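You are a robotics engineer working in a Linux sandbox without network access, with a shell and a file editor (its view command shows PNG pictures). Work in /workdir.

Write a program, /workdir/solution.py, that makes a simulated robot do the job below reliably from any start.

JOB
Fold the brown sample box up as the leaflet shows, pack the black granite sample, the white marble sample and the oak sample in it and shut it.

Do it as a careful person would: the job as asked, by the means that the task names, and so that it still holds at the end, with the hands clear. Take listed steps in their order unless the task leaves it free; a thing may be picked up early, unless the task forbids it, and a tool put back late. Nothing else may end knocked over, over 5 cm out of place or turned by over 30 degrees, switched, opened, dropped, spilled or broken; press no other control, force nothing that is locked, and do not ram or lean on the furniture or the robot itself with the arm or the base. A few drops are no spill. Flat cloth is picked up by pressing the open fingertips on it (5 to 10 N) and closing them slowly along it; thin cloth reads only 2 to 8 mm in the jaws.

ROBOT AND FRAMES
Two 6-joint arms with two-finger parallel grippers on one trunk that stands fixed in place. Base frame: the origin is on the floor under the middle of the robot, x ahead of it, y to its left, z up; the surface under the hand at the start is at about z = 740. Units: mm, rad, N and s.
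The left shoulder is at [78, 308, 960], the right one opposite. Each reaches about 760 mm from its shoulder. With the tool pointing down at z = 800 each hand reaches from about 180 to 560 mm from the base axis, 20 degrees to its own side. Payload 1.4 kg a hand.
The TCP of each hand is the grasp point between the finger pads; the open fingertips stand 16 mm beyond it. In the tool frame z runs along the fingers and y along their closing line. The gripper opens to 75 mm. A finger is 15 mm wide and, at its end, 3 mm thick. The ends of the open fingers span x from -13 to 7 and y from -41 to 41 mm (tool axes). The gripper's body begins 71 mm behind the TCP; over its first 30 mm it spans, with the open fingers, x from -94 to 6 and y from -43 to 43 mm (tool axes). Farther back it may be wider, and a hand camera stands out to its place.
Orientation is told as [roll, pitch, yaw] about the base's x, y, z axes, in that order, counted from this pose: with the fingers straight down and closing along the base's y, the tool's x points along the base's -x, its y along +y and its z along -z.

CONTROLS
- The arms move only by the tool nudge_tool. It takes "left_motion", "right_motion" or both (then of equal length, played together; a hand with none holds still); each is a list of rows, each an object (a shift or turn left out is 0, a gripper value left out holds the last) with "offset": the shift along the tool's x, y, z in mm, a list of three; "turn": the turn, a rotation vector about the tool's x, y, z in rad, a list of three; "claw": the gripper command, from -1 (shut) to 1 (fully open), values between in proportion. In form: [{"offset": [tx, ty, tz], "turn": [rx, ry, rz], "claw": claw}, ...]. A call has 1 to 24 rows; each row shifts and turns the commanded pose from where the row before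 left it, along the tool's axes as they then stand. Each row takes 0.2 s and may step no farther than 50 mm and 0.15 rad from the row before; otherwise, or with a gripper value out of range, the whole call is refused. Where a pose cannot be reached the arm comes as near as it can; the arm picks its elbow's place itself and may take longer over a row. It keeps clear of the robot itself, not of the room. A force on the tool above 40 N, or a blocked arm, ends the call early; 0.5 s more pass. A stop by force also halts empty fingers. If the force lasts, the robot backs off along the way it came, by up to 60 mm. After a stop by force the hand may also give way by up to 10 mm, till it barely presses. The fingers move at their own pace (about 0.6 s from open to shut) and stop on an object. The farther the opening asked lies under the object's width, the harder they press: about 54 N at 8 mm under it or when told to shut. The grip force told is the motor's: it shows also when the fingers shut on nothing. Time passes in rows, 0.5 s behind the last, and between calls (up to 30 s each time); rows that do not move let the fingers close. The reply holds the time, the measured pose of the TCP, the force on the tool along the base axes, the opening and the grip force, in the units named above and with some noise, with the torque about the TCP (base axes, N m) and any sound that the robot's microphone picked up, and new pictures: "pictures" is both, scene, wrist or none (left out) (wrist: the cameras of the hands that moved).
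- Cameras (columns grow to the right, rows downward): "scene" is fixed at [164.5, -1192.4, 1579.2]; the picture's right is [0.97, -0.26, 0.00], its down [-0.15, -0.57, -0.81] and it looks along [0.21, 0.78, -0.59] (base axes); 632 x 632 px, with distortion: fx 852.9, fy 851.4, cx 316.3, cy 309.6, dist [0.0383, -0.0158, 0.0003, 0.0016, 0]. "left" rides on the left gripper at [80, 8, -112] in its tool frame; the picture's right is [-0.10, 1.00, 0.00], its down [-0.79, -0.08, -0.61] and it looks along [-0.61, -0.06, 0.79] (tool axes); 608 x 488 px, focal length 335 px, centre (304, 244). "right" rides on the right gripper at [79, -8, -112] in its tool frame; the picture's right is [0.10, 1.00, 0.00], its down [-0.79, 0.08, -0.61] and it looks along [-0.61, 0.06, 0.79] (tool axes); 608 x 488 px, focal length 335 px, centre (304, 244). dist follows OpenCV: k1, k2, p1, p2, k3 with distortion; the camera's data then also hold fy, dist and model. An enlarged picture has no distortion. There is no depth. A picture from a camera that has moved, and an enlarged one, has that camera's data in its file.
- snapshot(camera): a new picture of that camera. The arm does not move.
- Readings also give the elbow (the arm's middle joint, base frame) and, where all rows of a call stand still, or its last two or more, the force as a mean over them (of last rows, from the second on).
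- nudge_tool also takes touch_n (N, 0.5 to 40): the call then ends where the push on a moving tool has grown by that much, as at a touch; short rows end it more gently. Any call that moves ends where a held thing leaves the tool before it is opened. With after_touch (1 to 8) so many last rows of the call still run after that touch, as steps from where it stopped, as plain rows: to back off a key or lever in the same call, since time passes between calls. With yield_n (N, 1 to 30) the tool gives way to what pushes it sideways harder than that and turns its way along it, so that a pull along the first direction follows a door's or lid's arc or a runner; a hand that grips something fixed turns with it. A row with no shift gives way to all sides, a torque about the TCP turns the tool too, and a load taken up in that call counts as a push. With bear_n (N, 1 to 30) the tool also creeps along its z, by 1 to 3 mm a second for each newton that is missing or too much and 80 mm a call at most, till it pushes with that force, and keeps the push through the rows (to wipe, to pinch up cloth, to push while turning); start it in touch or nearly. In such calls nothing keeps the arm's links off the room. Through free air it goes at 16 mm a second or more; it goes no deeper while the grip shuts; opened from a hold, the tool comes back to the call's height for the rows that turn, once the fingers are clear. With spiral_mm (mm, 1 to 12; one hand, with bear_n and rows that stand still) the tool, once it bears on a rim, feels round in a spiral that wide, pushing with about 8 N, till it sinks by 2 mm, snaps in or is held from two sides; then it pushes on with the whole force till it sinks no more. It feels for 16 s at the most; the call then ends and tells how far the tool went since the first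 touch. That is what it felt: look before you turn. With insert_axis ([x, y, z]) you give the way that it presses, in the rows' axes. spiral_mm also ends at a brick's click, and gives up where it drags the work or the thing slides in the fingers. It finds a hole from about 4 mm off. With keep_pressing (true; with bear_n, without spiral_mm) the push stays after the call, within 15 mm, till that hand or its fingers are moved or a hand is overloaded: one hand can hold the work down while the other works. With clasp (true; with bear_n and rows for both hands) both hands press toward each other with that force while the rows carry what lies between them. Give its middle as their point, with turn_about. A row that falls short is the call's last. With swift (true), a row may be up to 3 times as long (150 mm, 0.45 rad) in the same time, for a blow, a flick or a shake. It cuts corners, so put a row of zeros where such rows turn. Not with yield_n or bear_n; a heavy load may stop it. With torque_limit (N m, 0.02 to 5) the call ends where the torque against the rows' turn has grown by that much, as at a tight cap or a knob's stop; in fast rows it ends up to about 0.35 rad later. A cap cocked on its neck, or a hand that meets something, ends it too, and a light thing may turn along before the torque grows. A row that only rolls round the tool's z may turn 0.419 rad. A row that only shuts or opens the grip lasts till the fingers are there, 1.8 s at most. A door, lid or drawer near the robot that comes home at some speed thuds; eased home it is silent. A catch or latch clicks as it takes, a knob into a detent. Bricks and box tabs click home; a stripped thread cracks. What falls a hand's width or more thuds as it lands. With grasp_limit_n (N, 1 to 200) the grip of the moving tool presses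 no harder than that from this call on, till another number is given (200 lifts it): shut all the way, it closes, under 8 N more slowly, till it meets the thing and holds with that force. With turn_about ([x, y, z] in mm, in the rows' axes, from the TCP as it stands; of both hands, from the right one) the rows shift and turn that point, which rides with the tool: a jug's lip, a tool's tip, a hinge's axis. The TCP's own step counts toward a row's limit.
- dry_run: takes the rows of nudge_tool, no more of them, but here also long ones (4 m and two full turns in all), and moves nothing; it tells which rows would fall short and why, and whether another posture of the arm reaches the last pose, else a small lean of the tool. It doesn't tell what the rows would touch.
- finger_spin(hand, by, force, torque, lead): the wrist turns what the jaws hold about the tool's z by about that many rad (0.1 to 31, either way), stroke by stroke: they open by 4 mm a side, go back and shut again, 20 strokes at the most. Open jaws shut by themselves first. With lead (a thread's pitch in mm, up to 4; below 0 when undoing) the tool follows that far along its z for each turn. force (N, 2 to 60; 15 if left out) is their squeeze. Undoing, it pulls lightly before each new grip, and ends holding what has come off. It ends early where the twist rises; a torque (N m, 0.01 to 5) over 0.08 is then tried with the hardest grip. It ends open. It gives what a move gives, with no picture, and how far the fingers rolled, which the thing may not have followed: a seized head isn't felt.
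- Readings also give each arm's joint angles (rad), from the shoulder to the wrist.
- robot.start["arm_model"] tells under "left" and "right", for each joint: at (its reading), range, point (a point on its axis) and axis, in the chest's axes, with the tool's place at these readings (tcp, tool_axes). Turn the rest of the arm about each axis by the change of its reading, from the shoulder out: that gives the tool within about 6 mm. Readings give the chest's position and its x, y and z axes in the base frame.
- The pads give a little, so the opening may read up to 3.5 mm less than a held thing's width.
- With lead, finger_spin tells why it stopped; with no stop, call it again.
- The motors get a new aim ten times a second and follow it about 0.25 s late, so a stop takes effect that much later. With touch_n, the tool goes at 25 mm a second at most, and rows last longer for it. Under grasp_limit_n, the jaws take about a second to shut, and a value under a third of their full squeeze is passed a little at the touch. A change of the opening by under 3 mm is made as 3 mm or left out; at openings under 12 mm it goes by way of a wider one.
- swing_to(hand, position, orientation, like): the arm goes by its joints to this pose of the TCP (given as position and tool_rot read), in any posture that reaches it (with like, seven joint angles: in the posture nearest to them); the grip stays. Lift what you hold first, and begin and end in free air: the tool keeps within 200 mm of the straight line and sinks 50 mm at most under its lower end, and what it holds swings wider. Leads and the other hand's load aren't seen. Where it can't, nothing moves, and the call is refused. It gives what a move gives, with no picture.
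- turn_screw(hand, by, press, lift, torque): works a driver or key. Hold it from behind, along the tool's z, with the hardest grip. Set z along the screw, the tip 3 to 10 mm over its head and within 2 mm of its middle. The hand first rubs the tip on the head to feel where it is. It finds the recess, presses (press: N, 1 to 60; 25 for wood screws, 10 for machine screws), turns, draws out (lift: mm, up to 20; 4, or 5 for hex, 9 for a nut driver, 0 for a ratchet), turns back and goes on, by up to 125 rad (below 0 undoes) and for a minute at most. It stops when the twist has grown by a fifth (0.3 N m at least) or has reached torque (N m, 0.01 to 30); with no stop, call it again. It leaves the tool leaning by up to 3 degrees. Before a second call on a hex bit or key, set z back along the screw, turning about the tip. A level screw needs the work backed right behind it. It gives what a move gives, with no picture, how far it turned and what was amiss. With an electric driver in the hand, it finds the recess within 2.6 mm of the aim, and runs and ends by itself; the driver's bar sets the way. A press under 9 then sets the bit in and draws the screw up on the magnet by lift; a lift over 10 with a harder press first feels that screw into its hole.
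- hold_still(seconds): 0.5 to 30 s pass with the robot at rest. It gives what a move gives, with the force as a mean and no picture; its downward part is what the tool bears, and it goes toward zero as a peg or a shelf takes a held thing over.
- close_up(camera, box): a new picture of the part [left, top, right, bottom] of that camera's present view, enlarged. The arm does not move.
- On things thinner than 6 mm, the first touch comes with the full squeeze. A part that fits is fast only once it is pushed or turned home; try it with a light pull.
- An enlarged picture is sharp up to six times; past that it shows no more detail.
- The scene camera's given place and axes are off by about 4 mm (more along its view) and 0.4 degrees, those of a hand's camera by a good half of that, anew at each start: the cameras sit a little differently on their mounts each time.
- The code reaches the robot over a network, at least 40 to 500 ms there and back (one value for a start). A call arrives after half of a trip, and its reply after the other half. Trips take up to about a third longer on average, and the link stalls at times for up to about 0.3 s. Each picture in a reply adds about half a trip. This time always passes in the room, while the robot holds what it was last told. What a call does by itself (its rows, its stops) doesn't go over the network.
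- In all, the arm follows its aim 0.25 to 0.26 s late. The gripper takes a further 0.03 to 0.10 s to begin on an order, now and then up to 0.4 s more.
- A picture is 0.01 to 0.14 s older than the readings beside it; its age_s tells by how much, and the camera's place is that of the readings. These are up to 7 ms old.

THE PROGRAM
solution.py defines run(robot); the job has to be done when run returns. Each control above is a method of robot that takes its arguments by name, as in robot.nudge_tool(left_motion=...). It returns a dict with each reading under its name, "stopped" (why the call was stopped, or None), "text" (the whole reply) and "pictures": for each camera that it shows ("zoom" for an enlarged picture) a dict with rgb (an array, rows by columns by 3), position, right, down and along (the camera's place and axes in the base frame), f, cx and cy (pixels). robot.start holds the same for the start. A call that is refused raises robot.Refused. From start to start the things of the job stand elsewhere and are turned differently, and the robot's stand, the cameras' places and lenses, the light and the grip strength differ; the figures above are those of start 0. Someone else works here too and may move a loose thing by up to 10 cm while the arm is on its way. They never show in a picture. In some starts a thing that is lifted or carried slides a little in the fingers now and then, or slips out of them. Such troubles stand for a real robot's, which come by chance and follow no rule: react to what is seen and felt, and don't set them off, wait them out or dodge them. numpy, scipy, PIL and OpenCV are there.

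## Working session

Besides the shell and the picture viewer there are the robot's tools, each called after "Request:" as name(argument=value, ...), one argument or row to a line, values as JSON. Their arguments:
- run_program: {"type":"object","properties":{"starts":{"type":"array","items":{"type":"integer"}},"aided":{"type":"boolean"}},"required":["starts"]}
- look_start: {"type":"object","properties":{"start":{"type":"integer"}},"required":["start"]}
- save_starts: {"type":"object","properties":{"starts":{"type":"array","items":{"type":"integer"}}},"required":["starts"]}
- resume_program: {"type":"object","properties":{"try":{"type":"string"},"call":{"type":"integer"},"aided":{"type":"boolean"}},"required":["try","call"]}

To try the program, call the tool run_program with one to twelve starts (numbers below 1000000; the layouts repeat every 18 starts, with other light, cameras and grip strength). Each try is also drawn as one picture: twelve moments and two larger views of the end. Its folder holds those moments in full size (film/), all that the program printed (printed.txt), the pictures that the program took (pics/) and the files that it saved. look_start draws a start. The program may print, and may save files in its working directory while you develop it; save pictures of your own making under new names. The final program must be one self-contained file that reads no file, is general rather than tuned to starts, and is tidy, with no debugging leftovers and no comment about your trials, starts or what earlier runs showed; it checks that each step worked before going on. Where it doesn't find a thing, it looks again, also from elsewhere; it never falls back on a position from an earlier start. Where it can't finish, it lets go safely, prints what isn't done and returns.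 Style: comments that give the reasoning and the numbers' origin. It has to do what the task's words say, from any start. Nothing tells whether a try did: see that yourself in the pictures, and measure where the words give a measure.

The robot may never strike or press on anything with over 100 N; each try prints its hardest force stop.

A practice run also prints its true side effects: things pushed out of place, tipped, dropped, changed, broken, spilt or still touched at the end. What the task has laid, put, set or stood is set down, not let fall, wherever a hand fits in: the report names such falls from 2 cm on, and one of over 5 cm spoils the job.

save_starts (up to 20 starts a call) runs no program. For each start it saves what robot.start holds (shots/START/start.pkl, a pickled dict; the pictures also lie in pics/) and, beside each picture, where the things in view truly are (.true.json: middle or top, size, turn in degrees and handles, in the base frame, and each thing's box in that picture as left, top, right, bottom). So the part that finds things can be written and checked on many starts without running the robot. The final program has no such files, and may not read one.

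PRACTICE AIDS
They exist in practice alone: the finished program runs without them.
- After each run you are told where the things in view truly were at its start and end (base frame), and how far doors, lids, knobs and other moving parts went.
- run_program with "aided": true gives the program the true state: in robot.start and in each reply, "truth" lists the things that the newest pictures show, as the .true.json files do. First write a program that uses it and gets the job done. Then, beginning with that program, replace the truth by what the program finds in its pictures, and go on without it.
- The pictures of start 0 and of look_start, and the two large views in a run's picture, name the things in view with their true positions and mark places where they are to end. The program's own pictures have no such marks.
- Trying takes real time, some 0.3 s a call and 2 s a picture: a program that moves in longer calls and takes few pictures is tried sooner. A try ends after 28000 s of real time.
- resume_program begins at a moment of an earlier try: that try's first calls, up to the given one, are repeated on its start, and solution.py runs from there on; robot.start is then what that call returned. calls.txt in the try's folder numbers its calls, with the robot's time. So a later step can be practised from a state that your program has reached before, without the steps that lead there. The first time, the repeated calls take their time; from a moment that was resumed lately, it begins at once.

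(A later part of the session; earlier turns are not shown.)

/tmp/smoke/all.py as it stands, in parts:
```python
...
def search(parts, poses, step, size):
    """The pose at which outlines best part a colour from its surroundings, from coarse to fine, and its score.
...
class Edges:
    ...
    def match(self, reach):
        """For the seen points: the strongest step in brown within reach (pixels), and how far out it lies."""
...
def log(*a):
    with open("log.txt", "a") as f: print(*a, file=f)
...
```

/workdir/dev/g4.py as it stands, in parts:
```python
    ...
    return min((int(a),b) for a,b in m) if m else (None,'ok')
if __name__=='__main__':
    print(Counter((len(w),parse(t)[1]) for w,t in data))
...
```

Request:
run_program(
  starts=[34,21,27,19,28,35],
  aided=true,
)

```text
start 34: the program ran to its end; ended at 876 s after 471 calls; force stops 1, the hardest at 40 N; side effects: none; picture: runs/068_start34/film.png
truly, at the start (base frame, mm): brown sample box middle [401.0, -44.0, 741.0], turned -164.0 degrees; black granite sample middle [381.0, 309.0, 762.0], turned -100.0 degrees; brown sample box inside top [402.0, -46.0, 743.0], turned -164.0 degrees; white marble sample middle [464.0, 290.0, 762.0], turned -107.0 degrees; oak sample middle [547.0, 271.0, 762.0], turned -101.0 degrees; brown sample box right front ear middle [261.0, 27.0, 741.0], turned to -0.0 degrees (shut 90.0, open 0.0); brown sample box right side middle [291.0, -76.0, 741.0], turned to 0.0 degrees (shut 90.0, open 0.0); brown sample box front wall middle [373.0, 57.0, 741.0], turned to -0.0 degrees (shut 90.0, open 0.0); sample board middle [464.0, 290.0, 746.0], turned -103.0 degrees; brown sample box wall top middle [365.0, 83.0, 741.0], turned to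 -0.0 degrees (shut 90.0, open 0.0); brown sample box inner wall middle [358.0, 108.0, 741.0], turned to 0.0 degrees (shut 90.0, open 0.0); brown sample box right back ear middle [320.0, -177.0, 741.0], turned to 0.0 degrees (shut 90.0, open 0.0); brown sample box back wall middle [430.0, -146.0, 741.0], turned to -0.0 degrees (shut 90.0, open 0.0); brown sample box left front ear middle [483.0, 90.0, 741.0], turned to -0.0 degrees (shut 90.0, open 0.0); brown sample box left side middle [512.0, -13.0, 741.0], turned to 0.0 degrees (shut 90.0, open 0.0); brown sample box right lid wing middle [357.0, -274.0, 741.0], turned to 0.0 degrees (shut 90.0, open 0.0)
truly, at the end (base frame, mm): brown sample box middle [362.0, 12.0, 742.0], turned -180.0 degrees; black granite sample middle [381.0, 309.0, 762.0], turned -100.0 degrees; brown sample box inside top [362.0, 11.0, 743.0], turned -180.0 degrees; white marble sample middle [464.0, 290.0, 762.0], turned -107.0 degrees; oak sample middle [547.0, 271.0, 762.0], turned -101.0 degrees; brown sample box left front ear middle [427.0, 92.0, 768.0], turned to 87.5 degrees (shut 90.0, open 0.0); brown sample box inner wall middle [361.0, 129.0, 787.0], turned to 48.3 degrees (shut 90.0, open 0.0); brown sample box left side middle [456.0, 13.0, 765.0], turned to 83.3 degrees (shut 90.0, open 0.0); brown sample box front wall middle [361.0, 116.0, 751.0], turned to 22.7 degrees (shut 90.0, open 0.0); brown sample box wall top middle [361.0, 139.0, 763.0], turned to 46.9 degrees (shut 90.0, open 0.0); brown sample box right front ear middle [296.0, 91.0, 769.0], turned to 88.7 degrees (shut 90.0, open 0.0); brown sample box left back ear middle [431.0, -68.0, 768.0], turned to 83.6 degrees (shut 90.0, open 0.0); brown sample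 box right side middle [267.0, 12.0, 765.0], turned to 82.2 degrees (shut 90.0, open 0.0); brown sample box right back ear middle [294.0, -68.0, 768.0], turned to 86.6 degrees (shut 90.0, open 0.0); brown sample box lid middle [363.0, -193.0, 741.0], turned to 0.0 degrees (shut 90.0, open 0.0); brown sample box back wall middle [363.0, -93.0, 742.0], turned to -0.0 degrees (shut 90.0, open 0.0)
truly, parts that move: brown sample box right front ear turns from 90 (shut) to 0 (open) degrees: -0 at the start, -8.2 to 158.1 on the way, 88.7 at the end; brown sample box right side turns from 90 (shut) to 0 (open) degrees: 0 at the start, 0 to 138.4 on the way, 82.2 at the end; brown sample box front wall turns from 90 (shut) to 0 (open) degrees: -0 at the start, -0.1 to 90.7 on the way, 22.7 at the end; brown sample box wall top turns from 90 (shut) to 0 (open) degrees: -0 at the start, -0 to 82.2 on the way, 46.9 at the end; brown sample box inner wall turns from 90 (shut) to 0 (open) degrees: 0 at the start, 0 to 89.2 on the way, 48.3 at the end; brown sample box right back ear turns from 90 (shut) to 0 (open) degrees: 0 at the start, -8.2 to 155.2 on the way, 86.6 at the end; brown sample box back wall turns from 90 (shut) to 0 (open) degrees: -0 at the start, -0.6 to 1.2 on the way, -0 at the end; brown sample box left front ear turns from 90 (shut) to 0 (open) degrees: -0 at the start, -10.3 to 156.2 on the way, 87.5 at the end
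ERROR Failed('front wall')

start 21: the program ran to its end; ended at 1288 s after 674 calls; force stops 0; side effects: none; picture: runs/068_start21/film.png
truly, at the start (base frame, mm): brown sample box middle [347.0, 3.0, 741.0], turned 169.0 degrees; black granite sample middle [553.0, 326.0, 762.0], turned 106.0 degrees; brown sample box inside top [347.0, 1.0, 743.0], turned 169.0 degrees; white marble sample middle [470.0, 307.0, 762.0], turned 99.0 degrees; oak sample middle [388.0, 287.0, 762.0], turned 105.0 degrees; brown sample box right side middle [234.0, 25.0, 741.0], turned to 0.0 degrees (shut 90.0, open 0.0); brown sample box right back ear middle [215.0, -78.0, 741.0], turned to 0.0 degrees (shut 90.0, open 0.0); brown sample box back wall middle [327.0, -100.0, 741.0], turned to -0.0 degrees (shut 90.0, open 0.0); brown sample box right front ear middle [255.0, 130.0, 741.0], turned to -0.0 degrees (shut 90.0, open 0.0); brown sample box front wall middle [367.0, 107.0, 741.0], turned to -0.0 degrees (shut 90.0, open 0.0); brown sample box right lid wing middle [205.0, -182.0, 741.0], turned to 0.0 degrees (shut 90.0, open 0.0); brown sample box lid middle [308.0, -198.0, 741.0], turned to 0.0 degrees (shut 90.0, open 0.0); brown sample box wall top middle [372.0, 133.0, 741.0], turned to -0.0 degrees (shut 90.0, open 0.0); brown sample box left side middle [460.0, -19.0, 741.0], turned to 0.0 degrees (shut 90.0, open 0.0); brown sample box inner wall middle [377.0, 159.0, 741.0], turned to 0.0 degrees (shut 90.0, open 0.0); brown sample box left back ear middle [440.0, -121.0, 741.0], turned to 0.0 degrees (shut 90.0, open 0.0)
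truly, at the end (base frame, mm): brown sample box middle [272.0, 74.0, 741.0], turned -170.0 degrees; black granite sample middle [307.0, 105.0, 753.0], turned 7.0 degrees; brown sample box inside top [272.0, 73.0, 743.0], turned -170.0 degrees; white marble sample middle [235.0, 91.0, 753.0], turned 10.0 degrees; oak sample middle [284.0, 33.0, 753.0], turned 10.0 degrees; brown sample box lid flap middle [282.0, 14.0, 935.0], turned to 56.4 degrees (shut 90.0, open 0.0); brown sample box lid middle [287.0, -19.0, 853.0], turned to 51.0 degrees (shut 90.0, open 0.0); brown sample box right lid wing middle [199.0, -16.0, 852.0], turned to 91.9 degrees (shut 90.0, open 0.0); brown sample box left lid wing middle [371.0, 14.0, 852.0], turned to 87.4 degrees (shut 90.0, open 0.0); brown sample box right back ear middle [220.0, -16.0, 765.0], turned to 86.3 degrees (shut 90.0, open 0.0); brown sample box back wall middle [288.0, -21.0, 760.0], turned to 51.3 degrees (shut 90.0, open 0.0); brown sample box left back ear middle [350.0, 6.0, 765.0], turned to 86.3 degrees (shut 90.0, open 0.0); brown sample box wall top middle [258.0, 152.0, 789.0], turned to 87.8 degrees (shut 90.0, open 0.0); brown sample box right side middle [181.0, 59.0, 765.0], turned to 89.1 degrees (shut 90.0, open 0.0); brown sample box left side middle [362.0, 90.0, 765.0], turned to 89.1 degrees (shut 90.0, open 0.0); brown sample box front wall middle [258.0, 155.0, 765.0], turned to 89.4 degrees (shut 90.0, open 0.0)
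truly, parts that move: brown sample box right side turns from 90 (shut) to 0 (open) degrees: 0 at the start, 0 to 135.2 on the way, 89.1 at the end; brown sample box right back ear turns from 90 (shut) to 0 (open) degrees: 0 at the start, -1.3 to 149.8 on the way, 86.3 at the end; brown sample box back wall turns from 90 (shut) to 0 (open) degrees: -0 at the start, -1 to 90.5 on the way, 51.3 at the end; brown sample box right front ear turns from 90 (shut) to 0 (open) degrees: -0 at the start, -1.3 to 157.8 on the way, 89.6 at the end; brown sample box front wall turns from 90 (shut) to 0 (open) degrees: -0 at the start, -0.1 to 90.8 on the way, 89.4 at the end; brown sample box right lid wing turns from 90 (shut) to 0 (open) degrees: 0 at the start, 0 to 160 on the way, 91.9 at the end; brown sample box lid turns from 90 (shut) to 0 (open) degrees: 0 at the start, -0.3 to 88.8 on the way, 51 at the end; brown sample box wall top turns from 90 (shut) to 0 (open) degrees: -0 at the start, -0 to 88 on the way, 87.8 at the end
ERROR Failed('lid')

start 27: the program ran to its end; ended at 1180 s after 685 calls; force stops 1, the hardest at 40 N; side effects: none; picture: runs/068_start27/film.png
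truly, at the start (base frame, mm): brown sample box middle [299.0, -128.0, 741.0], turned 169.0 degrees; black granite sample middle [312.0, 155.0, 762.0], turned -100.0 degrees; brown sample box inside top [298.0, -130.0, 743.0], turned 169.0 degrees; white marble sample middle [395.0, 136.0, 762.0], turned -107.0 degrees; oak sample middle [478.0, 117.0, 762.0], turned -101.0 degrees; sample board middle [395.0, 136.0, 746.0], turned -103.0 degrees; brown sample box left side middle [412.0, -149.0, 741.0], turned to 0.0 degrees (shut 90.0, open 0.0); brown sample box left back ear middle [392.0, -252.0, 741.0], turned to 0.0 degrees (shut 90.0, open 0.0); brown sample box back wall middle [279.0, -231.0, 741.0], turned to -0.0 degrees (shut 90.0, open 0.0); brown sample box left front ear middle [431.0, -44.0, 741.0], turned to -0.0 degrees (shut 90.0, open 0.0); brown sample box front wall middle [318.0, -24.0, 741.0], turned to -0.0 degrees (shut 90.0, open 0.0); brown sample box inner wall middle [328.0, 28.0, 741.0], turned to 0.0 degrees (shut 90.0, open 0.0); brown sample box left lid wing middle [363.0, -352.0, 741.0], turned to 0.0 degrees (shut 90.0, open 0.0); brown sample box lid middle [261.0, -330.0, 741.0], turned to 0.0 degrees (shut 90.0, open 0.0); brown sample box wall top middle [323.0, 2.0, 741.0], turned to -0.0 degrees (shut 90.0, open 0.0); box leaflet middle [621.0, -235.0, 873.0], turned -109.0 degrees
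truly, at the end (base frame, mm): brown sample box middle [337.0, -41.0, 742.0], turned -174.0 degrees; black granite sample middle [312.0, 155.0, 762.0], turned -100.0 degrees; brown sample box inside top [337.0, -43.0, 743.0], turned -174.0 degrees; white marble sample middle [395.0, 136.0, 762.0], turned -107.0 degrees; oak sample middle [478.0, 118.0, 762.0], turned -101.0 degrees; brown sample box right lid wing middle [252.0, -259.0, 742.0], turned to 0.9 degrees (shut 90.0, open 0.0); brown sample box left back ear middle [410.0, -117.0, 765.0], turned to 79.7 degrees (shut 90.0, open 0.0); brown sample box right back ear middle [279.0, -128.0, 765.0], turned to 84.6 degrees (shut 90.0, open 0.0); brown sample box back wall middle [347.0, -146.0, 742.0], turned to -0.0 degrees (shut 90.0, open 0.0); brown sample box left side middle [428.0, -32.0, 765.0], turned to 89.2 degrees (shut 90.0, open 0.0); brown sample box right side middle [245.0, -50.0, 765.0], turned to 89.3 degrees (shut 90.0, open 0.0); brown sample box wall top middle [329.0, 37.0, 789.0], turned to 89.2 degrees (shut 90.0, open 0.0); brown sample box inner wall middle [329.0, 33.0, 765.0], turned to 89.9 degrees (shut 90.0, open 0.0); brown sample box lid middle [356.0, -245.0, 741.0], turned to 0.0 degrees (shut 90.0, open 0.0); brown sample box front wall middle [329.0, 40.0, 765.0], turned to 89.4 degrees (shut 90.0, open 0.0); brown sample box lid flap middle [366.0, -341.0, 742.0], turned to 0.2 degrees (shut 90.0, open 0.0)
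truly, parts that move: brown sample box left side turns from 90 (shut) to 0 (open) degrees: 0 at the start, 0 to 137.2 on the way, 89.2 at the end; brown sample box left back ear turns from 90 (shut) to 0 (open) degrees: 0 at the start, -4.7 to 143.3 on the way, 79.7 at the end; brown sample box back wall turns from 90 (shut) to 0 (open) degrees: -0 at the start, -0.8 to 2.8 on the way, -0 at the end; brown sample box left front ear turns from 90 (shut) to 0 (open) degrees: -0 at the start, -4.7 to 155.3 on the way, 89.6 at the end; brown sample box front wall turns from 90 (shut) to 0 (open) degrees: -0 at the start, -0.1 to 90.7 on the way, 89.4 at the end; brown sample box inner wall turns from 90 (shut) to 0 (open) degrees: 0 at the start, -1.1 to 110.1 on the way, 89.9 at the end; brown sample box left lid wing turns from 90 (shut) to 0 (open) degrees: 0 at the start, 0 to 151.6 on the way, 89.8 at the end; brown sample box lid turns from 90 (shut) to 0 (open) degrees: 0 at the start, -0.3 to 0.2 on the way, 0 at the end
ERROR Failed('near wing')

start 19: the program ran to its end; ended at 777 s after 446 calls; force stops 2, the hardest at 49 N; side effects: none; picture: runs/068_start19/film.png
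truly, at the start (base frame, mm): brown sample box middle [380.0, -167.0, 741.0], turned -148.0 degrees; black granite sample middle [646.0, 200.0, 762.0], turned 123.0 degrees; brown sample box inside top [381.0, -169.0, 743.0], turned -148.0 degrees; white marble sample middle [572.0, 158.0, 762.0], turned 116.0 degrees; oak sample middle [498.0, 116.0, 762.0], turned 122.0 degrees; brown sample box right side middle [282.0, -228.0, 741.0], turned to 0.0 degrees (shut 90.0, open 0.0); brown sample box right front ear middle [226.0, -137.0, 741.0], turned to -0.0 degrees (shut 90.0, open 0.0); brown sample box front wall middle [325.0, -78.0, 741.0], turned to -0.0 degrees (shut 90.0, open 0.0); brown sample box wall top middle [310.0, -55.0, 741.0], turned to -0.0 degrees (shut 90.0, open 0.0); brown sample box inner wall middle [297.0, -32.0, 741.0], turned to 0.0 degrees (shut 90.0, open 0.0); brown sample box right back ear middle [337.0, -317.0, 741.0], turned to 0.0 degrees (shut 90.0, open 0.0); brown sample box back wall middle [435.0, -257.0, 741.0], turned to -0.0 degrees (shut 90.0, open 0.0); brown sample box left side middle [478.0, -107.0, 741.0], turned to 0.0 degrees (shut 90.0, open 0.0); brown sample box left front ear middle [421.0, -15.0, 741.0], turned to -0.0 degrees (shut 90.0, open 0.0); green plug middle [496.0, 494.0, 758.0], turned -176.0 degrees; brown sample box left back ear middle [533.0, -196.0, 741.0], turned to 0.0 degrees (shut 90.0, open 0.0)
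truly, at the end (base frame, mm): brown sample box middle [347.0, -50.0, 742.0], turned -173.0 degrees; black granite sample middle [646.0, 200.0, 762.0], turned 123.0 degrees; brown sample box inside top [347.0, -52.0, 743.0], turned -173.0 degrees; white marble sample middle [572.0, 158.0, 762.0], turned 116.0 degrees; oak sample middle [498.0, 116.0, 762.0], turned 122.0 degrees; brown sample box left back ear middle [425.0, -122.0, 769.0], turned to 84.3 degrees (shut 90.0, open 0.0); brown sample box inner wall middle [332.0, 70.0, 780.0], turned to 46.5 degrees (shut 90.0, open 0.0); brown sample box right back ear middle [288.0, -138.0, 769.0], turned to 85.0 degrees (shut 90.0, open 0.0); brown sample box back wall middle [360.0, -154.0, 742.0], turned to 0.0 degrees (shut 90.0, open 0.0); brown sample box wall top middle [331.0, 78.0, 756.0], turned to 53.1 degrees (shut 90.0, open 0.0); brown sample box left front ear middle [403.0, 37.0, 769.0], turned to 87.4 degrees (shut 90.0, open 0.0); brown sample box left side middle [442.0, -38.0, 765.0], turned to 80.7 degrees (shut 90.0, open 0.0); brown sample box front wall middle [334.0, 54.0, 747.0], turned to 13.3 degrees (shut 90.0, open 0.0); brown sample box right side middle [252.0, -61.0, 765.0], turned to 80.2 degrees (shut 90.0, open 0.0); brown sample box lid middle [372.0, -254.0, 742.0], turned to -0.0 degrees (shut 90.0, open 0.0); brown sample box right front ear middle [267.0, 31.0, 769.0], turned to 65.7 degrees (shut 90.0, open 0.0)
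truly, parts that move: brown sample box right side turns from 90 (shut) to 0 (open) degrees: 0 at the start, 0 to 138.2 on the way, 80.2 at the end; brown sample box right front ear turns from 90 (shut) to 0 (open) degrees: -0 at the start, -7.7 to 157.4 on the way, 65.7 at the end; brown sample box front wall turns from 90 (shut) to 0 (open) degrees: -0 at the start, -0.1 to 90.3 on the way, 13.3 at the end; brown sample box wall top turns from 90 (shut) to 0 (open) degrees: -0 at the start, -0.2 to 96.8 on the way, 53.1 at the end; brown sample box inner wall turns from 90 (shut) to 0 (open) degrees: 0 at the start, -0.7 to 84.7 on the way, 46.5 at the end; brown sample box right back ear turns from 90 (shut) to 0 (open) degrees: 0 at the start, -7.7 to 152.6 on the way, 85 at the end; brown sample box back wall turns from 90 (shut) to 0 (open) degrees: -0 at the start, -1 to 1.9 on the way, 0 at the end; brown sample box left side turns from 90 (shut) to 0 (open) degrees: 0 at the start, 0 to 140.1 on the way, 80.7 at the end
ERROR Failed('near front ear')

start 28: the program ran to its end; ended at 1036 s after 543 calls; force stops 1, the hardest at 40 N; side effects: none; picture: runs/068_start28/film.png
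truly, at the start (base frame, mm): brown sample box middle [383.0, -154.0, 741.0], turned 176.0 degrees; black granite sample middle [446.0, 183.0, 762.0], turned 121.0 degrees; brown sample box inside top [383.0, -156.0, 743.0], turned 176.0 degrees; white marble sample middle [371.0, 142.0, 762.0], turned 114.0 degrees; oak sample middle [296.0, 102.0, 762.0], turned 120.0 degrees; brown sample box right side middle [268.0, -146.0, 741.0], turned to 0.0 degrees (shut 90.0, open 0.0); sample board middle [371.0, 142.0, 746.0], turned 118.0 degrees; brown sample box right front ear middle [276.0, -39.0, 741.0], turned to -0.0 degrees (shut 90.0, open 0.0); brown sample box front wall middle [391.0, -49.0, 741.0], turned to -0.0 degrees (shut 90.0, open 0.0); brown sample box wall top middle [393.0, -22.0, 741.0], turned to -0.0 degrees (shut 90.0, open 0.0); brown sample box right back ear middle [261.0, -250.0, 741.0], turned to 0.0 degrees (shut 90.0, open 0.0); brown sample box back wall middle [376.0, -259.0, 741.0], turned to -0.0 degrees (shut 90.0, open 0.0); brown sample box inner wall middle [395.0, 4.0, 741.0], turned to 0.0 degrees (shut 90.0, open 0.0); brown sample box left side middle [498.0, -163.0, 741.0], turned to 0.0 degrees (shut 90.0, open 0.0); brown sample box left front ear middle [506.0, -55.0, 741.0], turned to -0.0 degrees (shut 90.0, open 0.0); brown sample box left back ear middle [490.0, -267.0, 741.0], turned to 0.0 degrees (shut 90.0, open 0.0)
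truly, at the end (base frame, mm): brown sample box middle [353.0, -129.0, 742.0], turned -163.0 degrees; black granite sample middle [446.0, 182.0, 762.0], turned 121.0 degrees; brown sample box inside top [354.0, -131.0, 743.0], turned -163.0 degrees; white marble sample middle [371.0, 142.0, 762.0], turned 114.0 degrees; oak sample middle [314.0, 69.0, 762.0], turned 116.0 degrees; brown sample box back wall middle [384.0, -230.0, 742.0], turned to -0.0 degrees (shut 90.0, open 0.0); brown sample box right back ear middle [310.0, -225.0, 769.0], turned to 89.0 degrees (shut 90.0, open 0.0); brown sample box left back ear middle [451.0, -184.0, 774.0], turned to 85.1 degrees (shut 90.0, open 0.0); brown sample box lid middle [413.0, -326.0, 741.0], turned to 0.0 degrees (shut 90.0, open 0.0); brown sample box right side middle [262.0, -157.0, 765.0], turned to 80.5 degrees (shut 90.0, open 0.0); brown sample box left side middle [451.0, -100.0, 763.0], turned to 63.9 degrees (shut 90.0, open 0.0); sample board middle [371.0, 142.0, 746.0], turned 118.0 degrees; brown sample box right lid wing middle [313.0, -359.0, 742.0], turned to 0.0 degrees (shut 90.0, open 0.0); brown sample box left lid wing middle [514.0, -298.0, 742.0], turned to 0.1 degrees (shut 90.0, open 0.0); brown sample box inner wall middle [310.0, 12.0, 767.0], turned to 0.3 degrees (shut 90.0, open 0.0); brown sample box left front ear middle [402.0, -27.0, 775.0], turned to 79.0 degrees (shut 90.0, open 0.0)
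truly, parts that move: brown sample box right side turns from 90 (shut) to 0 (open) degrees: 0 at the start, 0 to 134.9 on the way, 80.5 at the end; brown sample box right front ear turns from 90 (shut) to 0 (open) degrees: -0 at the start, -0.8 to 159 on the way, 71 at the end; brown sample box front wall turns from 90 (shut) to 0 (open) degrees: -0 at the start, -0.4 to 18.1 on the way, 2.9 at the end; brown sample box wall top turns from 90 (shut) to 0 (open) degrees: -0 at the start, -0.1 to 90.9 on the way, 47.1 at the end; brown sample box right back ear turns from 90 (shut) to 0 (open) degrees: 0 at the start, -0.8 to 159.8 on the way, 89 at the end; brown sample box back wall turns from 90 (shut) to 0 (open) degrees: -0 at the start, -0.9 to 8 on the way, -0 at the end; brown sample box inner wall turns from 90 (shut) to 0 (open) degrees: 0 at the start, -1 to 12.2 on the way, 0.3 at the end; brown sample box left side turns from 90 (shut) to 0 (open) degrees: 0 at the start, 0 to 138.3 on the way, 63.9 at the end
ERROR Failed('near front ear')

start 35: the program ran to its end; ended at 858 s after 478 calls; force stops 1, the hardest at 67 N; side effects: none; picture: runs/068_start35/film.png
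truly, at the start (base frame, mm): brown sample box middle [481.0, -121.0, 741.0], turned -172.0 degrees; black granite sample middle [634.0, 201.0, 762.0], turned 70.0 degrees; brown sample box inside top [482.0, -123.0, 743.0], turned -172.0 degrees; white marble sample middle [555.0, 234.0, 762.0], turned 63.0 degrees; oak sample middle [477.0, 267.0, 762.0], turned 69.0 degrees; brown sample box right front ear middle [352.0, -31.0, 741.0], turned to -0.0 degrees (shut 90.0, open 0.0); brown sample box right side middle [367.0, -138.0, 741.0], turned to 0.0 degrees (shut 90.0, open 0.0); sample board middle [555.0, 234.0, 746.0], turned 67.0 degrees; brown sample box inner wall middle [459.0, 36.0, 741.0], turned to 0.0 degrees (shut 90.0, open 0.0); brown sample box wall top middle [463.0, 10.0, 741.0], turned to -0.0 degrees (shut 90.0, open 0.0); brown sample box right back ear middle [382.0, -241.0, 741.0], turned to 0.0 degrees (shut 90.0, open 0.0); brown sample box front wall middle [466.0, -17.0, 741.0], turned to -0.0 degrees (shut 90.0, open 0.0); brown sample box back wall middle [496.0, -225.0, 741.0], turned to -0.0 degrees (shut 90.0, open 0.0); brown sample box left front ear middle [580.0, 1.0, 741.0], turned to -0.0 degrees (shut 90.0, open 0.0); brown sample box right lid wing middle [407.0, -342.0, 741.0], turned to 0.0 degrees (shut 90.0, open 0.0); brown sample box left side middle [595.0, -105.0, 741.0], turned to 0.0 degrees (shut 90.0, open 0.0)
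truly, at the end (base frame, mm): brown sample box middle [363.0, 15.0, 742.0], turned -173.0 degrees; black granite sample middle [634.0, 201.0, 762.0], turned 70.0 degrees; brown sample box inside top [363.0, 13.0, 743.0], turned -173.0 degrees; white marble sample middle [555.0, 234.0, 762.0], turned 63.0 degrees; oak sample middle [477.0, 267.0, 762.0], turned 69.0 degrees; brown sample box back wall middle [375.0, -90.0, 741.0], turned to -0.0 degrees (shut 90.0, open 0.0); brown sample box left back ear middle [440.0, -59.0, 768.0], turned to 82.9 degrees (shut 90.0, open 0.0); brown sample box right back ear middle [302.0, -72.0, 769.0], turned to 87.4 degrees (shut 90.0, open 0.0); brown sample box lid middle [386.0, -189.0, 741.0], turned to 0.0 degrees (shut 90.0, open 0.0); brown sample box left side middle [457.0, 25.0, 765.0], turned to 83.2 degrees (shut 90.0, open 0.0); brown sample box right side middle [267.0, 4.0, 765.0], turned to 79.2 degrees (shut 90.0, open 0.0); brown sample box left lid wing middle [491.0, -181.0, 742.0], turned to 0.0 degrees (shut 90.0, open 0.0); brown sample box right lid wing middle [282.0, -204.0, 742.0], turned to 0.0 degrees (shut 90.0, open 0.0); brown sample box right front ear middle [287.0, 85.0, 770.0], turned to 89.0 degrees (shut 90.0, open 0.0); brown sample box left front ear middle [419.0, 101.0, 768.0], turned to 86.8 degrees (shut 90.0, open 0.0); brown sample box inner wall middle [350.0, 127.0, 779.0], turned to 73.8 degrees (shut 90.0, open 0.0)
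truly, parts that move: brown sample box right front ear turns from 90 (shut) to 0 (open) degrees: -0 at the start, -5 to 158.1 on the way, 89 at the end; brown sample box right side turns from 90 (shut) to 0 (open) degrees: 0 at the start, 0 to 138 on the way, 79.2 at the end; brown sample box inner wall turns from 90 (shut) to 0 (open) degrees: 0 at the start, -0.1 to 127.3 on the way, 73.8 at the end; brown sample box wall top turns from 90 (shut) to 0 (open) degrees: -0 at the start, -0 to 73.4 on the way, 41.2 at the end; brown sample box right back ear turns from 90 (shut) to 0 (open) degrees: 0 at the start, -5.2 to 156.6 on the way, 87.4 at the end; brown sample box front wall turns from 90 (shut) to 0 (open) degrees: -0 at the start, -0.2 to 90.9 on the way, 18.8 at the end; brown sample box back wall turns from 90 (shut) to 0 (open) degrees: -0 at the start, -1 to 1.4 on the way, -0 at the end; brown sample box left front ear turns from 90 (shut) to 0 (open) degrees: -0 at the start, -10.2 to 154.9 on the way, 86.8 at the end
ERROR Failed('front wall')
```

```bash
cd /workdir; cp -r src src_v7; for n in 34 21 27 19 28 35; do echo "== $n $(tail -1 runs/068_start$n/log.txt)"; grep -E '^STEP|FAILED' runs/068_start$n/log.txt | sed 's/STEP //; s/ call.*//; s/  FAILED/!/' | uniq -c | awk '{$1=$1};1' | tr '\n' ';'; echo; done; echo; grep -h '  look' runs/068_start21/log.txt | cut -c8-140
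```

```text
== 34 END real 2057 sim 876 cpu 53
6 far side;3 near side;2 far back ear;1 near back ear;1 far front ear;1 near front ear;1 top;2 front wall;1 ! Failed('the move was cut short') ['do_step', 'roll_front', 'press', 'play'];
== 21 END real 2913 sim 1288 cpu 70
4 far side;4 near side;1 far back ear;1 near back ear;1 ! Moved() ['do_step', 'fold_ear', 'glance'];1 near back ear;1 far front ear;1 near front ear;1 top;1 front wall;1 ! Moved() ['do_step', 'carry', 'glance'];2 front wall;7 far wing;3 near wing;2 flap;1 back wall;1 black sample;1 white sample;1 oak sample;2 lid;
== 27 END real 2573 sim 1180 cpu 62
4 far side;5 near side;1 far back ear;1 far side;1 far back ear;1 near back ear;1 far front ear;1 ! Failed('the move was cut short') ['do_step', 'fold_ear', 'play'];1 far front ear;1 near front ear;2 top;2 front wall;5 far wing;4 near wing;1 ! Failed('the move was cut short') ['do_step', 'stroke', 'play'];1 near wing;1 ! Failed('the move was cut short') ['do_step', 'stroke', 'play'];2 near wing;1 ! Failed('the move was cut short') ['do_step', 'stroke', 'play'];2 near wing;1 ! Failed('the move was cut short') ['do_step', 'stroke', 'play'];1 near wing;1 ! Failed('the move was cut short') ['do_step', 'stroke', 'play'];
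== 19 END real 1723 sim 777 cpu 47
4 far side;2 near side;1 ! Failed('the move was cut short') ['do_step', 'stroke', 'play'];2 near side;1 far back ear;2 near side;2 far back ear;1 near back ear;1 far front ear;1 near front ear;1 ! Failed('no free way for the left arm') ['do_step', 'fold_ear', 'reach', 'move_to', 'travel'];1 near front ear;1 top;1 front wall;1 ! Failed('the move was cut short') ['do_step', 'roll_front', 'press', 'play'];1 front wall;1 ! Failed('the move was cut short') ['do_step', 'roll_front', 'press', 'play'];
== 28 END real 2332 sim 1035 cpu 54
6 far side;4 near side;1 far back ear;1 ! Moved() ['do_step', 'fold_ear', 'glance'];1 far back ear;1 near back ear;2 far front ear;1 ! Failed('the move was cut short') ['do_step', 'fold_ear', 'play'];1 near front ear;1 ! Moved() ['do_step', 'fold_ear', 'glance'];1 near front ear;2 top;4 front wall;
== 35 END real 1993 sim 857 cpu 57
6 far side;4 near side;2 far back ear;1 near back ear;1 ! Moved() ['do_step', 'fold_ear', 'glance'];1 near back ear;1 far front ear;1 near front ear;1 top;1 front wall;1 ! Failed('the move was cut short') ['do_step', 'roll_front', 'press', 'play'];1 front wall;

84 rl [0.99, 0.99] [364.2   9.1 -10.2] fs5 | err [-0.  -0.4 -0. ]  cpu0.4
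99 rl [0.99, 0.99] [367.7  17.2 -12. ] fs23 | err [-0.5 -0.3  0.2]  cpu0.5
116 ll [0.95, 0.98] [367.5  16.3 -12.8] fs69 | err [ 1.3 -0.3  0.4] fs-3 cpu0.5
130 ll [0.86, 0.99] [372.5  16.2 -13.8] fs77 | err [0.4 0.7 0.3] fs-3 cpu0.5
145 rl [0.99, 0.99] [370.4  18.5 -13.4] ns1 | err [0.2 2.  0.8]  cpu0.5
160 rl [0.99, 0.99] [369.6  18.8 -13.4] ns18 | err [-0.5  2.3  0.8]  cpu0.5
173 rr [0.99, 0.98] [370.9  18.  -13.9] ns36 | err [0.7 1.5 0.3]  cpu0.5
187 rl [0.96, 0.99] [366.9  17.  -13.5] ns80 | err [-1.2 -0.5 -0.3]  cpu0.5
206 lrr [0.81, 0.98, 0.98] [369.6  16.4 -13.6] fs74 fbe81 | err [ 1.4 -1.1 -0.4]  cpu0.8
225 rlrrr [0.93, 0.97, 0.99, 0.98, 0.98] [367.8  16.9 -13.5]  | err [-0.4 -0.6 -0.3]  cpu2.7
243 lrr [0.98, 0.99, 0.99] [366.2  17.2 -13.5] ns73 nbe87 | err [-1.9 -0.3 -0.3] nbe3 cpu0.8
263 lrl [0.97, 0.99, 0.99] [370.1  18.3 -13.6] fs78 ffe95 | err [ 1.9  0.8 -0.4] fs-3 ffe7 nbe3 cpu0.8
283 lrl [0.99, 0.99, 0.99] [367.8  18.6 -13.4] ns77 nfe2 | err [-0.4  1.  -0.2] ns-3 nfe-87 nbe3 cpu0.8
305 lllll [0.98, 1.0, 0.97, 0.99, 0.99] [368.9  20.9 -13.9] top7 inner7 | err [-0.2  0.4  0.3] top-4 inner8 nbe3 cpu2.6
321 llrrr [0.87, 0.99, 0.99, 0.99, 0.97] [367.7  19.7 -13.9]  | err [-1.4 -0.8  0.3] nbe3 cpu2.5
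335 ll [0.9, 0.96] [348.5  19.6   0.5] ns77 | err [ 0.3 -1.9 -0.3] ns-3 nbe3 cpu0.5
379 lrllrr [0.77, 0.97, 0.89, 0.99, 0.98, 0.94] [348.5  22.2   0.8]  | err [ 0.3  0.7 -0. ] nbe3 cpu2.2
392 rr [0.98, 0.98] [355.4  23.    2.1] fw0 | err [0.3 0.4 0.3] nbe3 cpu0.5
405 rl [0.98, 0.98] [364.8  24.3   2. ] fw-3 | err [ 4.7  1.8 -0.8] fw-3 nbe3 cpu0.5
420 rl [0.97, 0.95] [366.5  24.1   3.5] fw1 | err [ 1.4  0.6 -0.3] nbe3 cpu0.5
435 rr [0.98, 0.98] [370.8  25.5   4. ] fw3 | err [1.6 0.9 0.2] nbe3 cpu0.5
449 rl [0.97, 0.99] [367.9  27.4   2.6] fw16 | err [ 0.8  0.9 -0.2] fw-3 nbe3 cpu0.5
464 rl [0.97, 0.99] [365.3  29.4   2.1] fw75 | err [1.1 0.8 0.3] fw-3 nbe3 cpu0.5
478 rl [0.97, 0.99] [371.3  32.8   2.9] fw87 | err [1.1 2.3 0.1] nbe3 cpu0.5
491 rr [0.95, 0.98] [365.8  29.3   2.6] nw13 | err [-1.4  0.8  0.8] nbe3 cpu0.5
504 rr [0.97, 0.97] [366.1  29.8   2.6] nw39 | err [-0.1  1.3 -0.2] nbe3 cpu0.5
518 rl [0.97, 0.96] [365.9  28.5   2.1] nw87 | err [1.7 1.  0.3] nbe3 nw-8 cpu0.5
531 rl [0.99, 0.92] [365.1  24.3   2. ] flap3 | err [0.9 0.8 0.1] nbe3 cpu0.5
547 rr [0.99, 0.99] [363.7  21.2   2.2] flap26 | err [-0.5 -0.3  0.4] nbe3 cpu0.5
574 lr [0.86, 0.99] [364.9  21.2   1.4] back35 lid12 flap45 | err [ 1.7 -0.3 -0.4] fbe-3 cpu0.7
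644 lrrrrr [0.05, 0.09, 0.44, 0.82, 0.85, 0.5] [316.6 -27.2  15. ] lid86 back91 flap98 | err [3.4 0.3 0.2] back41 lid36 flap47 fbe-5 
674 lrrrrr [0.16, 0.29, 0.4, 0.51, 0.54, 0.69] [280.8  76.1  10.9] lid29 back69 flap74 | err [2.7 0.6 0.1] back18 lid-22 flap17 nw3 c
```

```bash
cd /workdir && cat > dev/lg.py <<'E'
import sys,re,glob
# usage: lg.py runglob stepregex [lines-regex] [max]
def blocks(f):
    out=[]
    for l in open(f):
        if l.startswith('STEP') or not out: out.append([])
        out[-1].append(l.rstrip())
    return out
if __name__=='__main__':
    n=0
    for f in sorted(glob.glob('/workdir/runs/%s/log.txt'%sys.argv[1])):
        for b in blocks(f):
            if re.search(sys.argv[2],b[0]):
                print('##',f.split('/')[-2],b[0][5:])
                for l in b[1:]:
                    if len(sys.argv)<4 or re.search(sys.argv[3],l): print(re.sub(r'\s+',' ',re.sub(r' t\d+ ',' ',l)).strip()[:190])
E
cat > dev/strokes.py <<'E'
import sys,re,glob
sys.path.insert(0,'/workdir/dev'); from lg import blocks
for f in sorted(glob.glob('/workdir/runs/%s/log.txt'%sys.argv[1])):
    ang={}
    for b in blocks(f):
        m=re.match(r'STEP (far side|near side|top|far wing|near wing|flap) call (\d+)',b[0])
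        ab=m and (''.join(w[0] for w in m[1].split()) if ' ' in m[1] else m[1]); a0=ang.get(ab,0); seq=[]
        for l in b:
            if l.startswith('     '):
                for k,v in re.findall(r' ([a-z]{2,})(-?\d+)(?= |$)',l): ang[k]=int(v)
                x=re.search(r'w([\d.]+) g(-?\d+) F(-?\d+)',l)
                if x: seq.append('%.0f/%s/%s:%d%s'%(float(x[1]),x[2],x[3],ang.get(ab,0),'S' if 'SLIP' in l else '!' if '!' in l else 'h' if 'hold' in l else ''))
            if 'glance' in l: seq=[]
        ch=[l for l in b if 'choose' in l and re.search(r'-\d\d\.\]',l)]
        if m and ch and eval(sys.argv[2]):
            print(f.split('start')[1].split('/')[0],m[2],ab,re.sub(r'[\s.]+',' ',ch[0].replace('choose','').replace('ight','').replace('eft','')).replace('[ ','[').replace(' ]',']'),a0,'>',ang.get(ab,0),' '.join(seq[1:int(sys.argv[3])]))
E
python3 dev/strokes.py '068*' 'a0<9' 4
```

```text
19 73 fs  r 0 [0 0 1 -44] 0 > 11 70/0/4:0 59/9/24:0 26/0/25:11
19 143 ns  r 4 [0 -5 1 -44] 0 > 0 69/0/5:0 61/13/24:0! 74/0/18:0
19 157 ns  r 2 [15 0 1 -44] 0 > 23 70/0/7:0 62/14/20:0 42/15/18:46
19 341 top  r 16 [15 -5 1 -44] 0 > 15 75/0/4:0 67/8/21:0 48/0/18:15
21 71 fs  r 2 [-15 0 -1 -44] 0 > 6 70/0/3:0 63/16/23:0 26/0/17:6
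21 84 fs  r 6 [-15 5 -1 -44] 6 > 24 69/0/2:6 63/9/20:6 43/4/16:51
21 130 ns  r 9 [0 -10 1 -44] 0 > 0 70/0/6:0 56/9/23:0 12/0/17:0
21 145 ns  r 9 [0 -10 1 -44] 0 > 17 70/0/5:0 56/8/22:0 23/0/19:17
21 283 top  l 8 [15 -5 1 -44] 0 > 11 75/0/6:0 66/12/23:0 46/0/19:11
21 379 fw  r 0 [0 0 1 -44] 0 > 0 62/0/2:0 55/14/24:0 11/0/19:0
21 392 fw  r 0 [0 0 1 -44] 0 > 0 62/0/3:0 54/14/24:0 11/0/21:0
21 405 fw  r 0 [0 0 1 -44] 0 > 0 61/0/4:0 55/13/22:0 14/0/22:0
21 420 fw  r 0 [0 0 1 -44] 0 > 2 62/0/2:0 55/8/24:0 12/0/18:2
21 435 fw  r 0 [0 0 1 -44] 2 > 19 62/0/5:2 55/8/24:3 34/16/16:49
21 478 nw  r 12 [15 0 -1 -39] 0 > 14 61/0/9:0 50/13/22:0 16/0/16:14
21 518 flap  r 6 [-15 5 -1 -44] 0 > 4 61/0/3:0 53/11/22:0 41/0/22:4
21 531 flap  r 6 [-15 5 -1 -44] 4 > 27 61/0/5:4 52/10/25:6 38/2/19:57
27 74 fs  r 0 [0 0 -1 -44] 0 > 10 70/0/5:0 61/8/22:0 27/0/21:10
27 146 ns  r 0 [0 0 1 -44] 0 > 10 70/0/6:0 62/15/21:0 8/0/16:10
27 327 top  r 15 [15 -10 1 -44] 0 > 12 75/0/5:0! 63/10/20:0! 47/11/19:34!
27 437 fw  r 0 [0 0 1 -44] 0 > 3 62/0/3:0! 51/11/20:0! 11/0/18:3!
27 450 fw  r 0 [0 0 -1 -44] 3 > 19 61/0/4:3! 54/13/21:3! 35/15/15:48!
27 539 nw  r 0 [0 0 -1 -44] 0 > 0 61/0/11:0! 50/10/24:0! 9/0/17:0!
27 552 nw  r 0 [0 0 -1 -44] 0 > 0 62/0/16:0! 52/10/22:0! 10/0/18:0!
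27 570 nw  r 0 [0 0 -1 -44] 0 > 0 62/0/13:0! 50/14/17:0! 70/0/17:0!
27 584 nw  r 0 [0 0 -1 -44] 0 > 0 61/0/11:0! 52/12/17:0! 72/0/18:0!
27 621 nw  r 0 [0 0 1 -44] 0 > 0 61/0/16:0! 50/16/21:0! 70/0/19:0!
27 637 nw  r 0 [0 0 -1 -44] 0 > 0 62/0/11:0! 53/12/22:0! 13/0/18:0!
27 655 nw  r 0 [0 0 -1 -44] 0 > 0 62/0/14:0! 50/9/15:0! 70/0/19:0!
27 670 nw  r 0 [0 0 -1 -44] 0 > 0 61/0/14:0! 52/9/17:0! 72/0/11:0!
28 71 fs  r 0 [0 0 1 -44] 0 > 15 70/0/4:0 63/14/22:0 28/0/23:15
28 150 ns  r 4 [0 -5 1 -44] 0 > 0 70/0/8:0 59/12/21:0 6/0/16:0
28 164 ns  r 2 [15 0 1 -44] 0 > 22 70/0/9:0 59/10/21:0 33/0/16:22
28 353 top  r 15 [15 -5 1 -44] 0 > 5 75/0/5:0! 64/12/22:0! 47/0/28:6!
28 377 top  r 20 [15 -5 1 -44] 5 > 14 74/0/4:5! 66/11/21:5! 47/4/20:37!
34 97 fs  r 4 [0 5 1 -44] 0 > 23 70/0/2:0 61/10/23:0 10/0/17:23
34 178 ns  l 10 [-15 10 -1 -44] 0 > 22 70/0/6:0 61/11/21:0 43/8/18:48
34 319 top  l 7 [15 -5 1 -44] 0 > 15 75/0/6:0 65/8/22:0 50/0/20:15
35 120 fs  r 0 [0 0 1 -44] 0 > 11 70/0/3:0 62/15/23:0 11/0/20:11
35 191 ns  l 10 [-15 10 -1 -44] 0 > 23 70/0/4:0 63/10/21:0 44/4/18:46
35 347 top  l 13 [15 -5 1 -44] 0 > 13 75/0/7:0 63/12/24:0 47/12/18:34
```

```bash
cd /workdir && grep -ho '! .*' runs/068*/log.txt | sed 's/[0-9.]\+/#/g' | cut -c1-200 | sort | uniq -c | sort -rn | head -20; python3 dev/strokes.py '068*' 'a0>=9' 6 | sed 's/!//g'
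```

```text
    511 ! stops so far: #, the hardest at # N
      9 ! dry left hand would fall short: row # (row #: the arm would meet the robot's body; short by # mm and # rad; no clear posture reaches the last pose
      5 ! stops so far: #, the hardest at # N SLIP
      5 ! stops so far: #, the hardest at # N ! stopped in row # (left hand): the force on the tool passed its limit at # N (the readings are from after the 
      5 ! right hand out of reach, approached as far as the arm can: row # (row #: the arm would meet the robot's body;  ! stops so far: #, the hardest at # N
      3 ! dry left hand would fall short: row # (row #: the arm would meet the robot's body; short by # mm and # rad; no clear posture reaches the last pose f
      1 ! stops so far: #, the hardest at # N ! stopped in row # (left hand): the force on the tool passed its limit at # N (the readings are from after the
      1 ! right hand out of reach, approached as far as the arm can: row # (row #: the arm would meet the robot's body; 
      1 ! heard: click, click ! stops so far: #, the hardest at # N
      1 ! heard: click, click
      1 ! dry left hand would fall short: row # (row #: the arm would meet the robot's body; short by # mm and # rad; no clear posture reaches the last pos
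19 87 fs  r 0 [0 0 1 -44] 11 > 25 75/0/4:11 64/6/14:12 42/5/20:57 75/0/8:25 75/0/-3:25
19 100 fs  r 0 [0 0 1 -44] 25 > 78 75/0/4:25 64/5/14:26 30/0/18:109 10/0/16:131 10/0/16:131h
19 115 fs  r 0 [0 0 1 -44] 78 > 84 60/0/5:78 37/6/15:88 17/5/16:137 15/5/16:140h 60/0/4:84
19 170 ns  r 6 [0 -5 1 -44] 23 > 79 74/0/7:23 64/6/15:23 13/0/14:129 11/2/14:133h 75/0/2:79
19 212 ns  r 6 [15 -5 1 -44] 76 > 82 64/0/5:76 34/10/16:89 17/5/17:138 17/4/17:138h 64/0/2:82
21 99 fs  l 6 [15 -5 1 -44] 24 > 72 75/0/4:24 64/4/14:25 29/0/18:108 10/0/14:123 10/0/15:123h
21 116 fs  l 1 [0 0 1 -44] 72 > 81 65/0/3:72 25/4/12:88 12/4/16:136 12/3/18:136h 65/0/3:81
21 160 ns  r 10 [15 -10 1 -44] 17 > 37 75/0/5:17 62/8/17:17 46/5/18:75 75/0/3:37 75/0/-4:37
21 173 ns  r 10 [15 -10 1 -44] 37 > 80 75/0/7:37 54/4/18:48 9/6/15:135 9/5/14:135h 75/0/5:80
21 449 fw  r 0 [0 0 1 -44] 19 > 78 75/0/3:19 64/7/14:22 24/0/14:119 14/0/19:132 14/0/18:132h
21 464 fw  r 0 [0 0 1 -44] 78 > 88 61/0/4:78 39/4/15:88 15/0/24:155 17/0/24:151h 61/0/6:88
21 491 nw  r 12 [15 0 -1 -39] 14 > 41 74/0/8:14 65/11/21:14 45/4/18:82 75/0/2:41 75/0/-3:41
21 504 nw  r 12 [15 0 -1 -39] 41 > 95 75/0/8:41 44/6/18:69 11/17/17:159 10/6/15:160h 75/0/3:95
27 91 fs  r 0 [0 0 -1 -44] 10 > 21 69/0/5:10 58/14/23:10 43/16/21:56 69/0/6:21 69/0/-4:21
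27 104 fs  r 0 [0 0 -1 -44] 21 > 40 75/0/4:21 62/7/12:22 43/4/18:82 75/0/5:40 75/0/-3:40
27 117 fs  r 0 [0 0 -1 -44] 40 > 82 75/0/4:40 40/4/15:70 13/6/15:135 6/1/2:131S 8/7/17:136
27 159 ns  r 4 [-15 0 1 -44] 10 > 26 70/0/8:10 57/11/21:10 42/10/20:59 70/0/4:26 70/0/-2:26
27 172 ns  r 2 [-15 0 1 -44] 26 > 71 74/0/6:26 64/6/16:26 38/1/16:97 11/0/16:121 11/0/16:121h
27 187 ns  r 0 [0 0 1 -44] 71 > 81 65/0/5:71 32/8/16:88 17/4/18:136 14/5/17:136h 65/0/3:81
27 213 fs  r 0 [0 0 -1 -44] 79 > 82 61/0/2:79 32/11/13:89 15/4/18:137 15/5/16:137h 60/0/5:82
27 351 top  r 21 [15 -5 1 -44] 12 > 18 74/0/4:12 62/10/22:12 46/13/18:45 75/0/9:18 75/0/-3:18
27 467 fw  r 1 [0 0 -1 -44] 19 > 55 75/0/4:19 64/6/12:19 32/0/16:105 75/0/8:55 75/0/-4:55
27 501 fw  r 0 [0 0 1 -44] 55 > 90 75/0/6:55 43/3/14:75 16/0/19:152 16/0/19:152 73/0/5:90
28 84 fs  r 0 [0 0 1 -44] 15 > 23 75/0/3:15 62/7/14:15 42/21/23:58 74/0/5:23 75/0/-3:23
28 97 fs  r 0 [0 0 1 -44] 23 > 39 75/0/2:23 61/4/13:25 40/4/18:78 74/0/5:39 75/0/-3:39
28 110 fs  r 0 [0 0 1 -44] 39 > 41 75/0/3:39 24/4/15:81 75/0/3:41 75/0/-2:41 75/0/-3:41
28 122 fs  r 0 [0 0 1 -44] 41 > 80 75/0/4:41 43/3/14:60 7/5/18:134 7/5/18:134h 75/0/5:80
28 136 fs  r 0 [0 0 1 -44] 80 > 82 61/0/4:80 36/10/13:89 18/4/21:137 16/4/18:137h 61/0/5:82
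28 177 ns  r 4 [0 -5 1 -44] 22 > 41 75/0/7:22 64/6/16:22 42/6/14:81 75/0/7:41 75/0/-2:41
28 192 ns  r 7 [15 -5 1 -44] 41 > 80 75/0/9:41 39/4/16:69 11/5/14:135 11/5/14:135h 75/0/6:80
34 134 fs  r 0 [0 0 1 -44] 23 > 44 75/0/4:23 65/5/14:23 44/5/21:88 75/0/6:44 75/0/-3:44
34 147 fs  r 0 [0 0 1 -44] 44 > 80 75/0/3:44 41/5/15:72 15/6/18:137 7/1/0:129S 6/5/14:136
34 164 fs  r 0 [0 0 1 -44] 80 > 83 60/0/4:80 34/6/14:89 18/4/19:138 16/6/16:139h 60/0/3:83
34 196 ns  l 14 [0 15 -1 -44] 22 > 77 75/0/5:22 64/6/17:22 33/0/16:107 11/0/16:130 11/0/17:130h
34 213 ns  l 14 [0 15 -1 -44] 77 > 82 61/0/4:77 35/8/16:88 19/4/18:138 17/4/17:138h 61/0/4:82
35 135 fs  r 4 [0 5 1 -44] 11 > 30 75/0/5:11 67/6/14:11 46/5/17:61 75/0/5:30 75/0/-0:30
35 148 fs  r 0 [0 0 1 -44] 30 > 79 75/0/3:30 62/7/15:32 25/0/17:117 11/0/16:134 11/0/14:134h
35 163 fs  r 0 [0 0 1 -44] 79 > 83 61/0/4:79 36/18/14:91 19/4/18:137 17/6/14:139h 61/0/3:83
35 204 ns  l 14 [0 15 -1 -44] 23 > 48 75/0/6:23 64/8/18:23 40/5/18:96 75/0/4:48 75/0/-3:48
35 217 ns  l 14 [0 15 -1 -44] 48 > 82 75/0/5:48 43/3/15:70 17/5/17:136 6/1/2:133S 7/6/16:137
```

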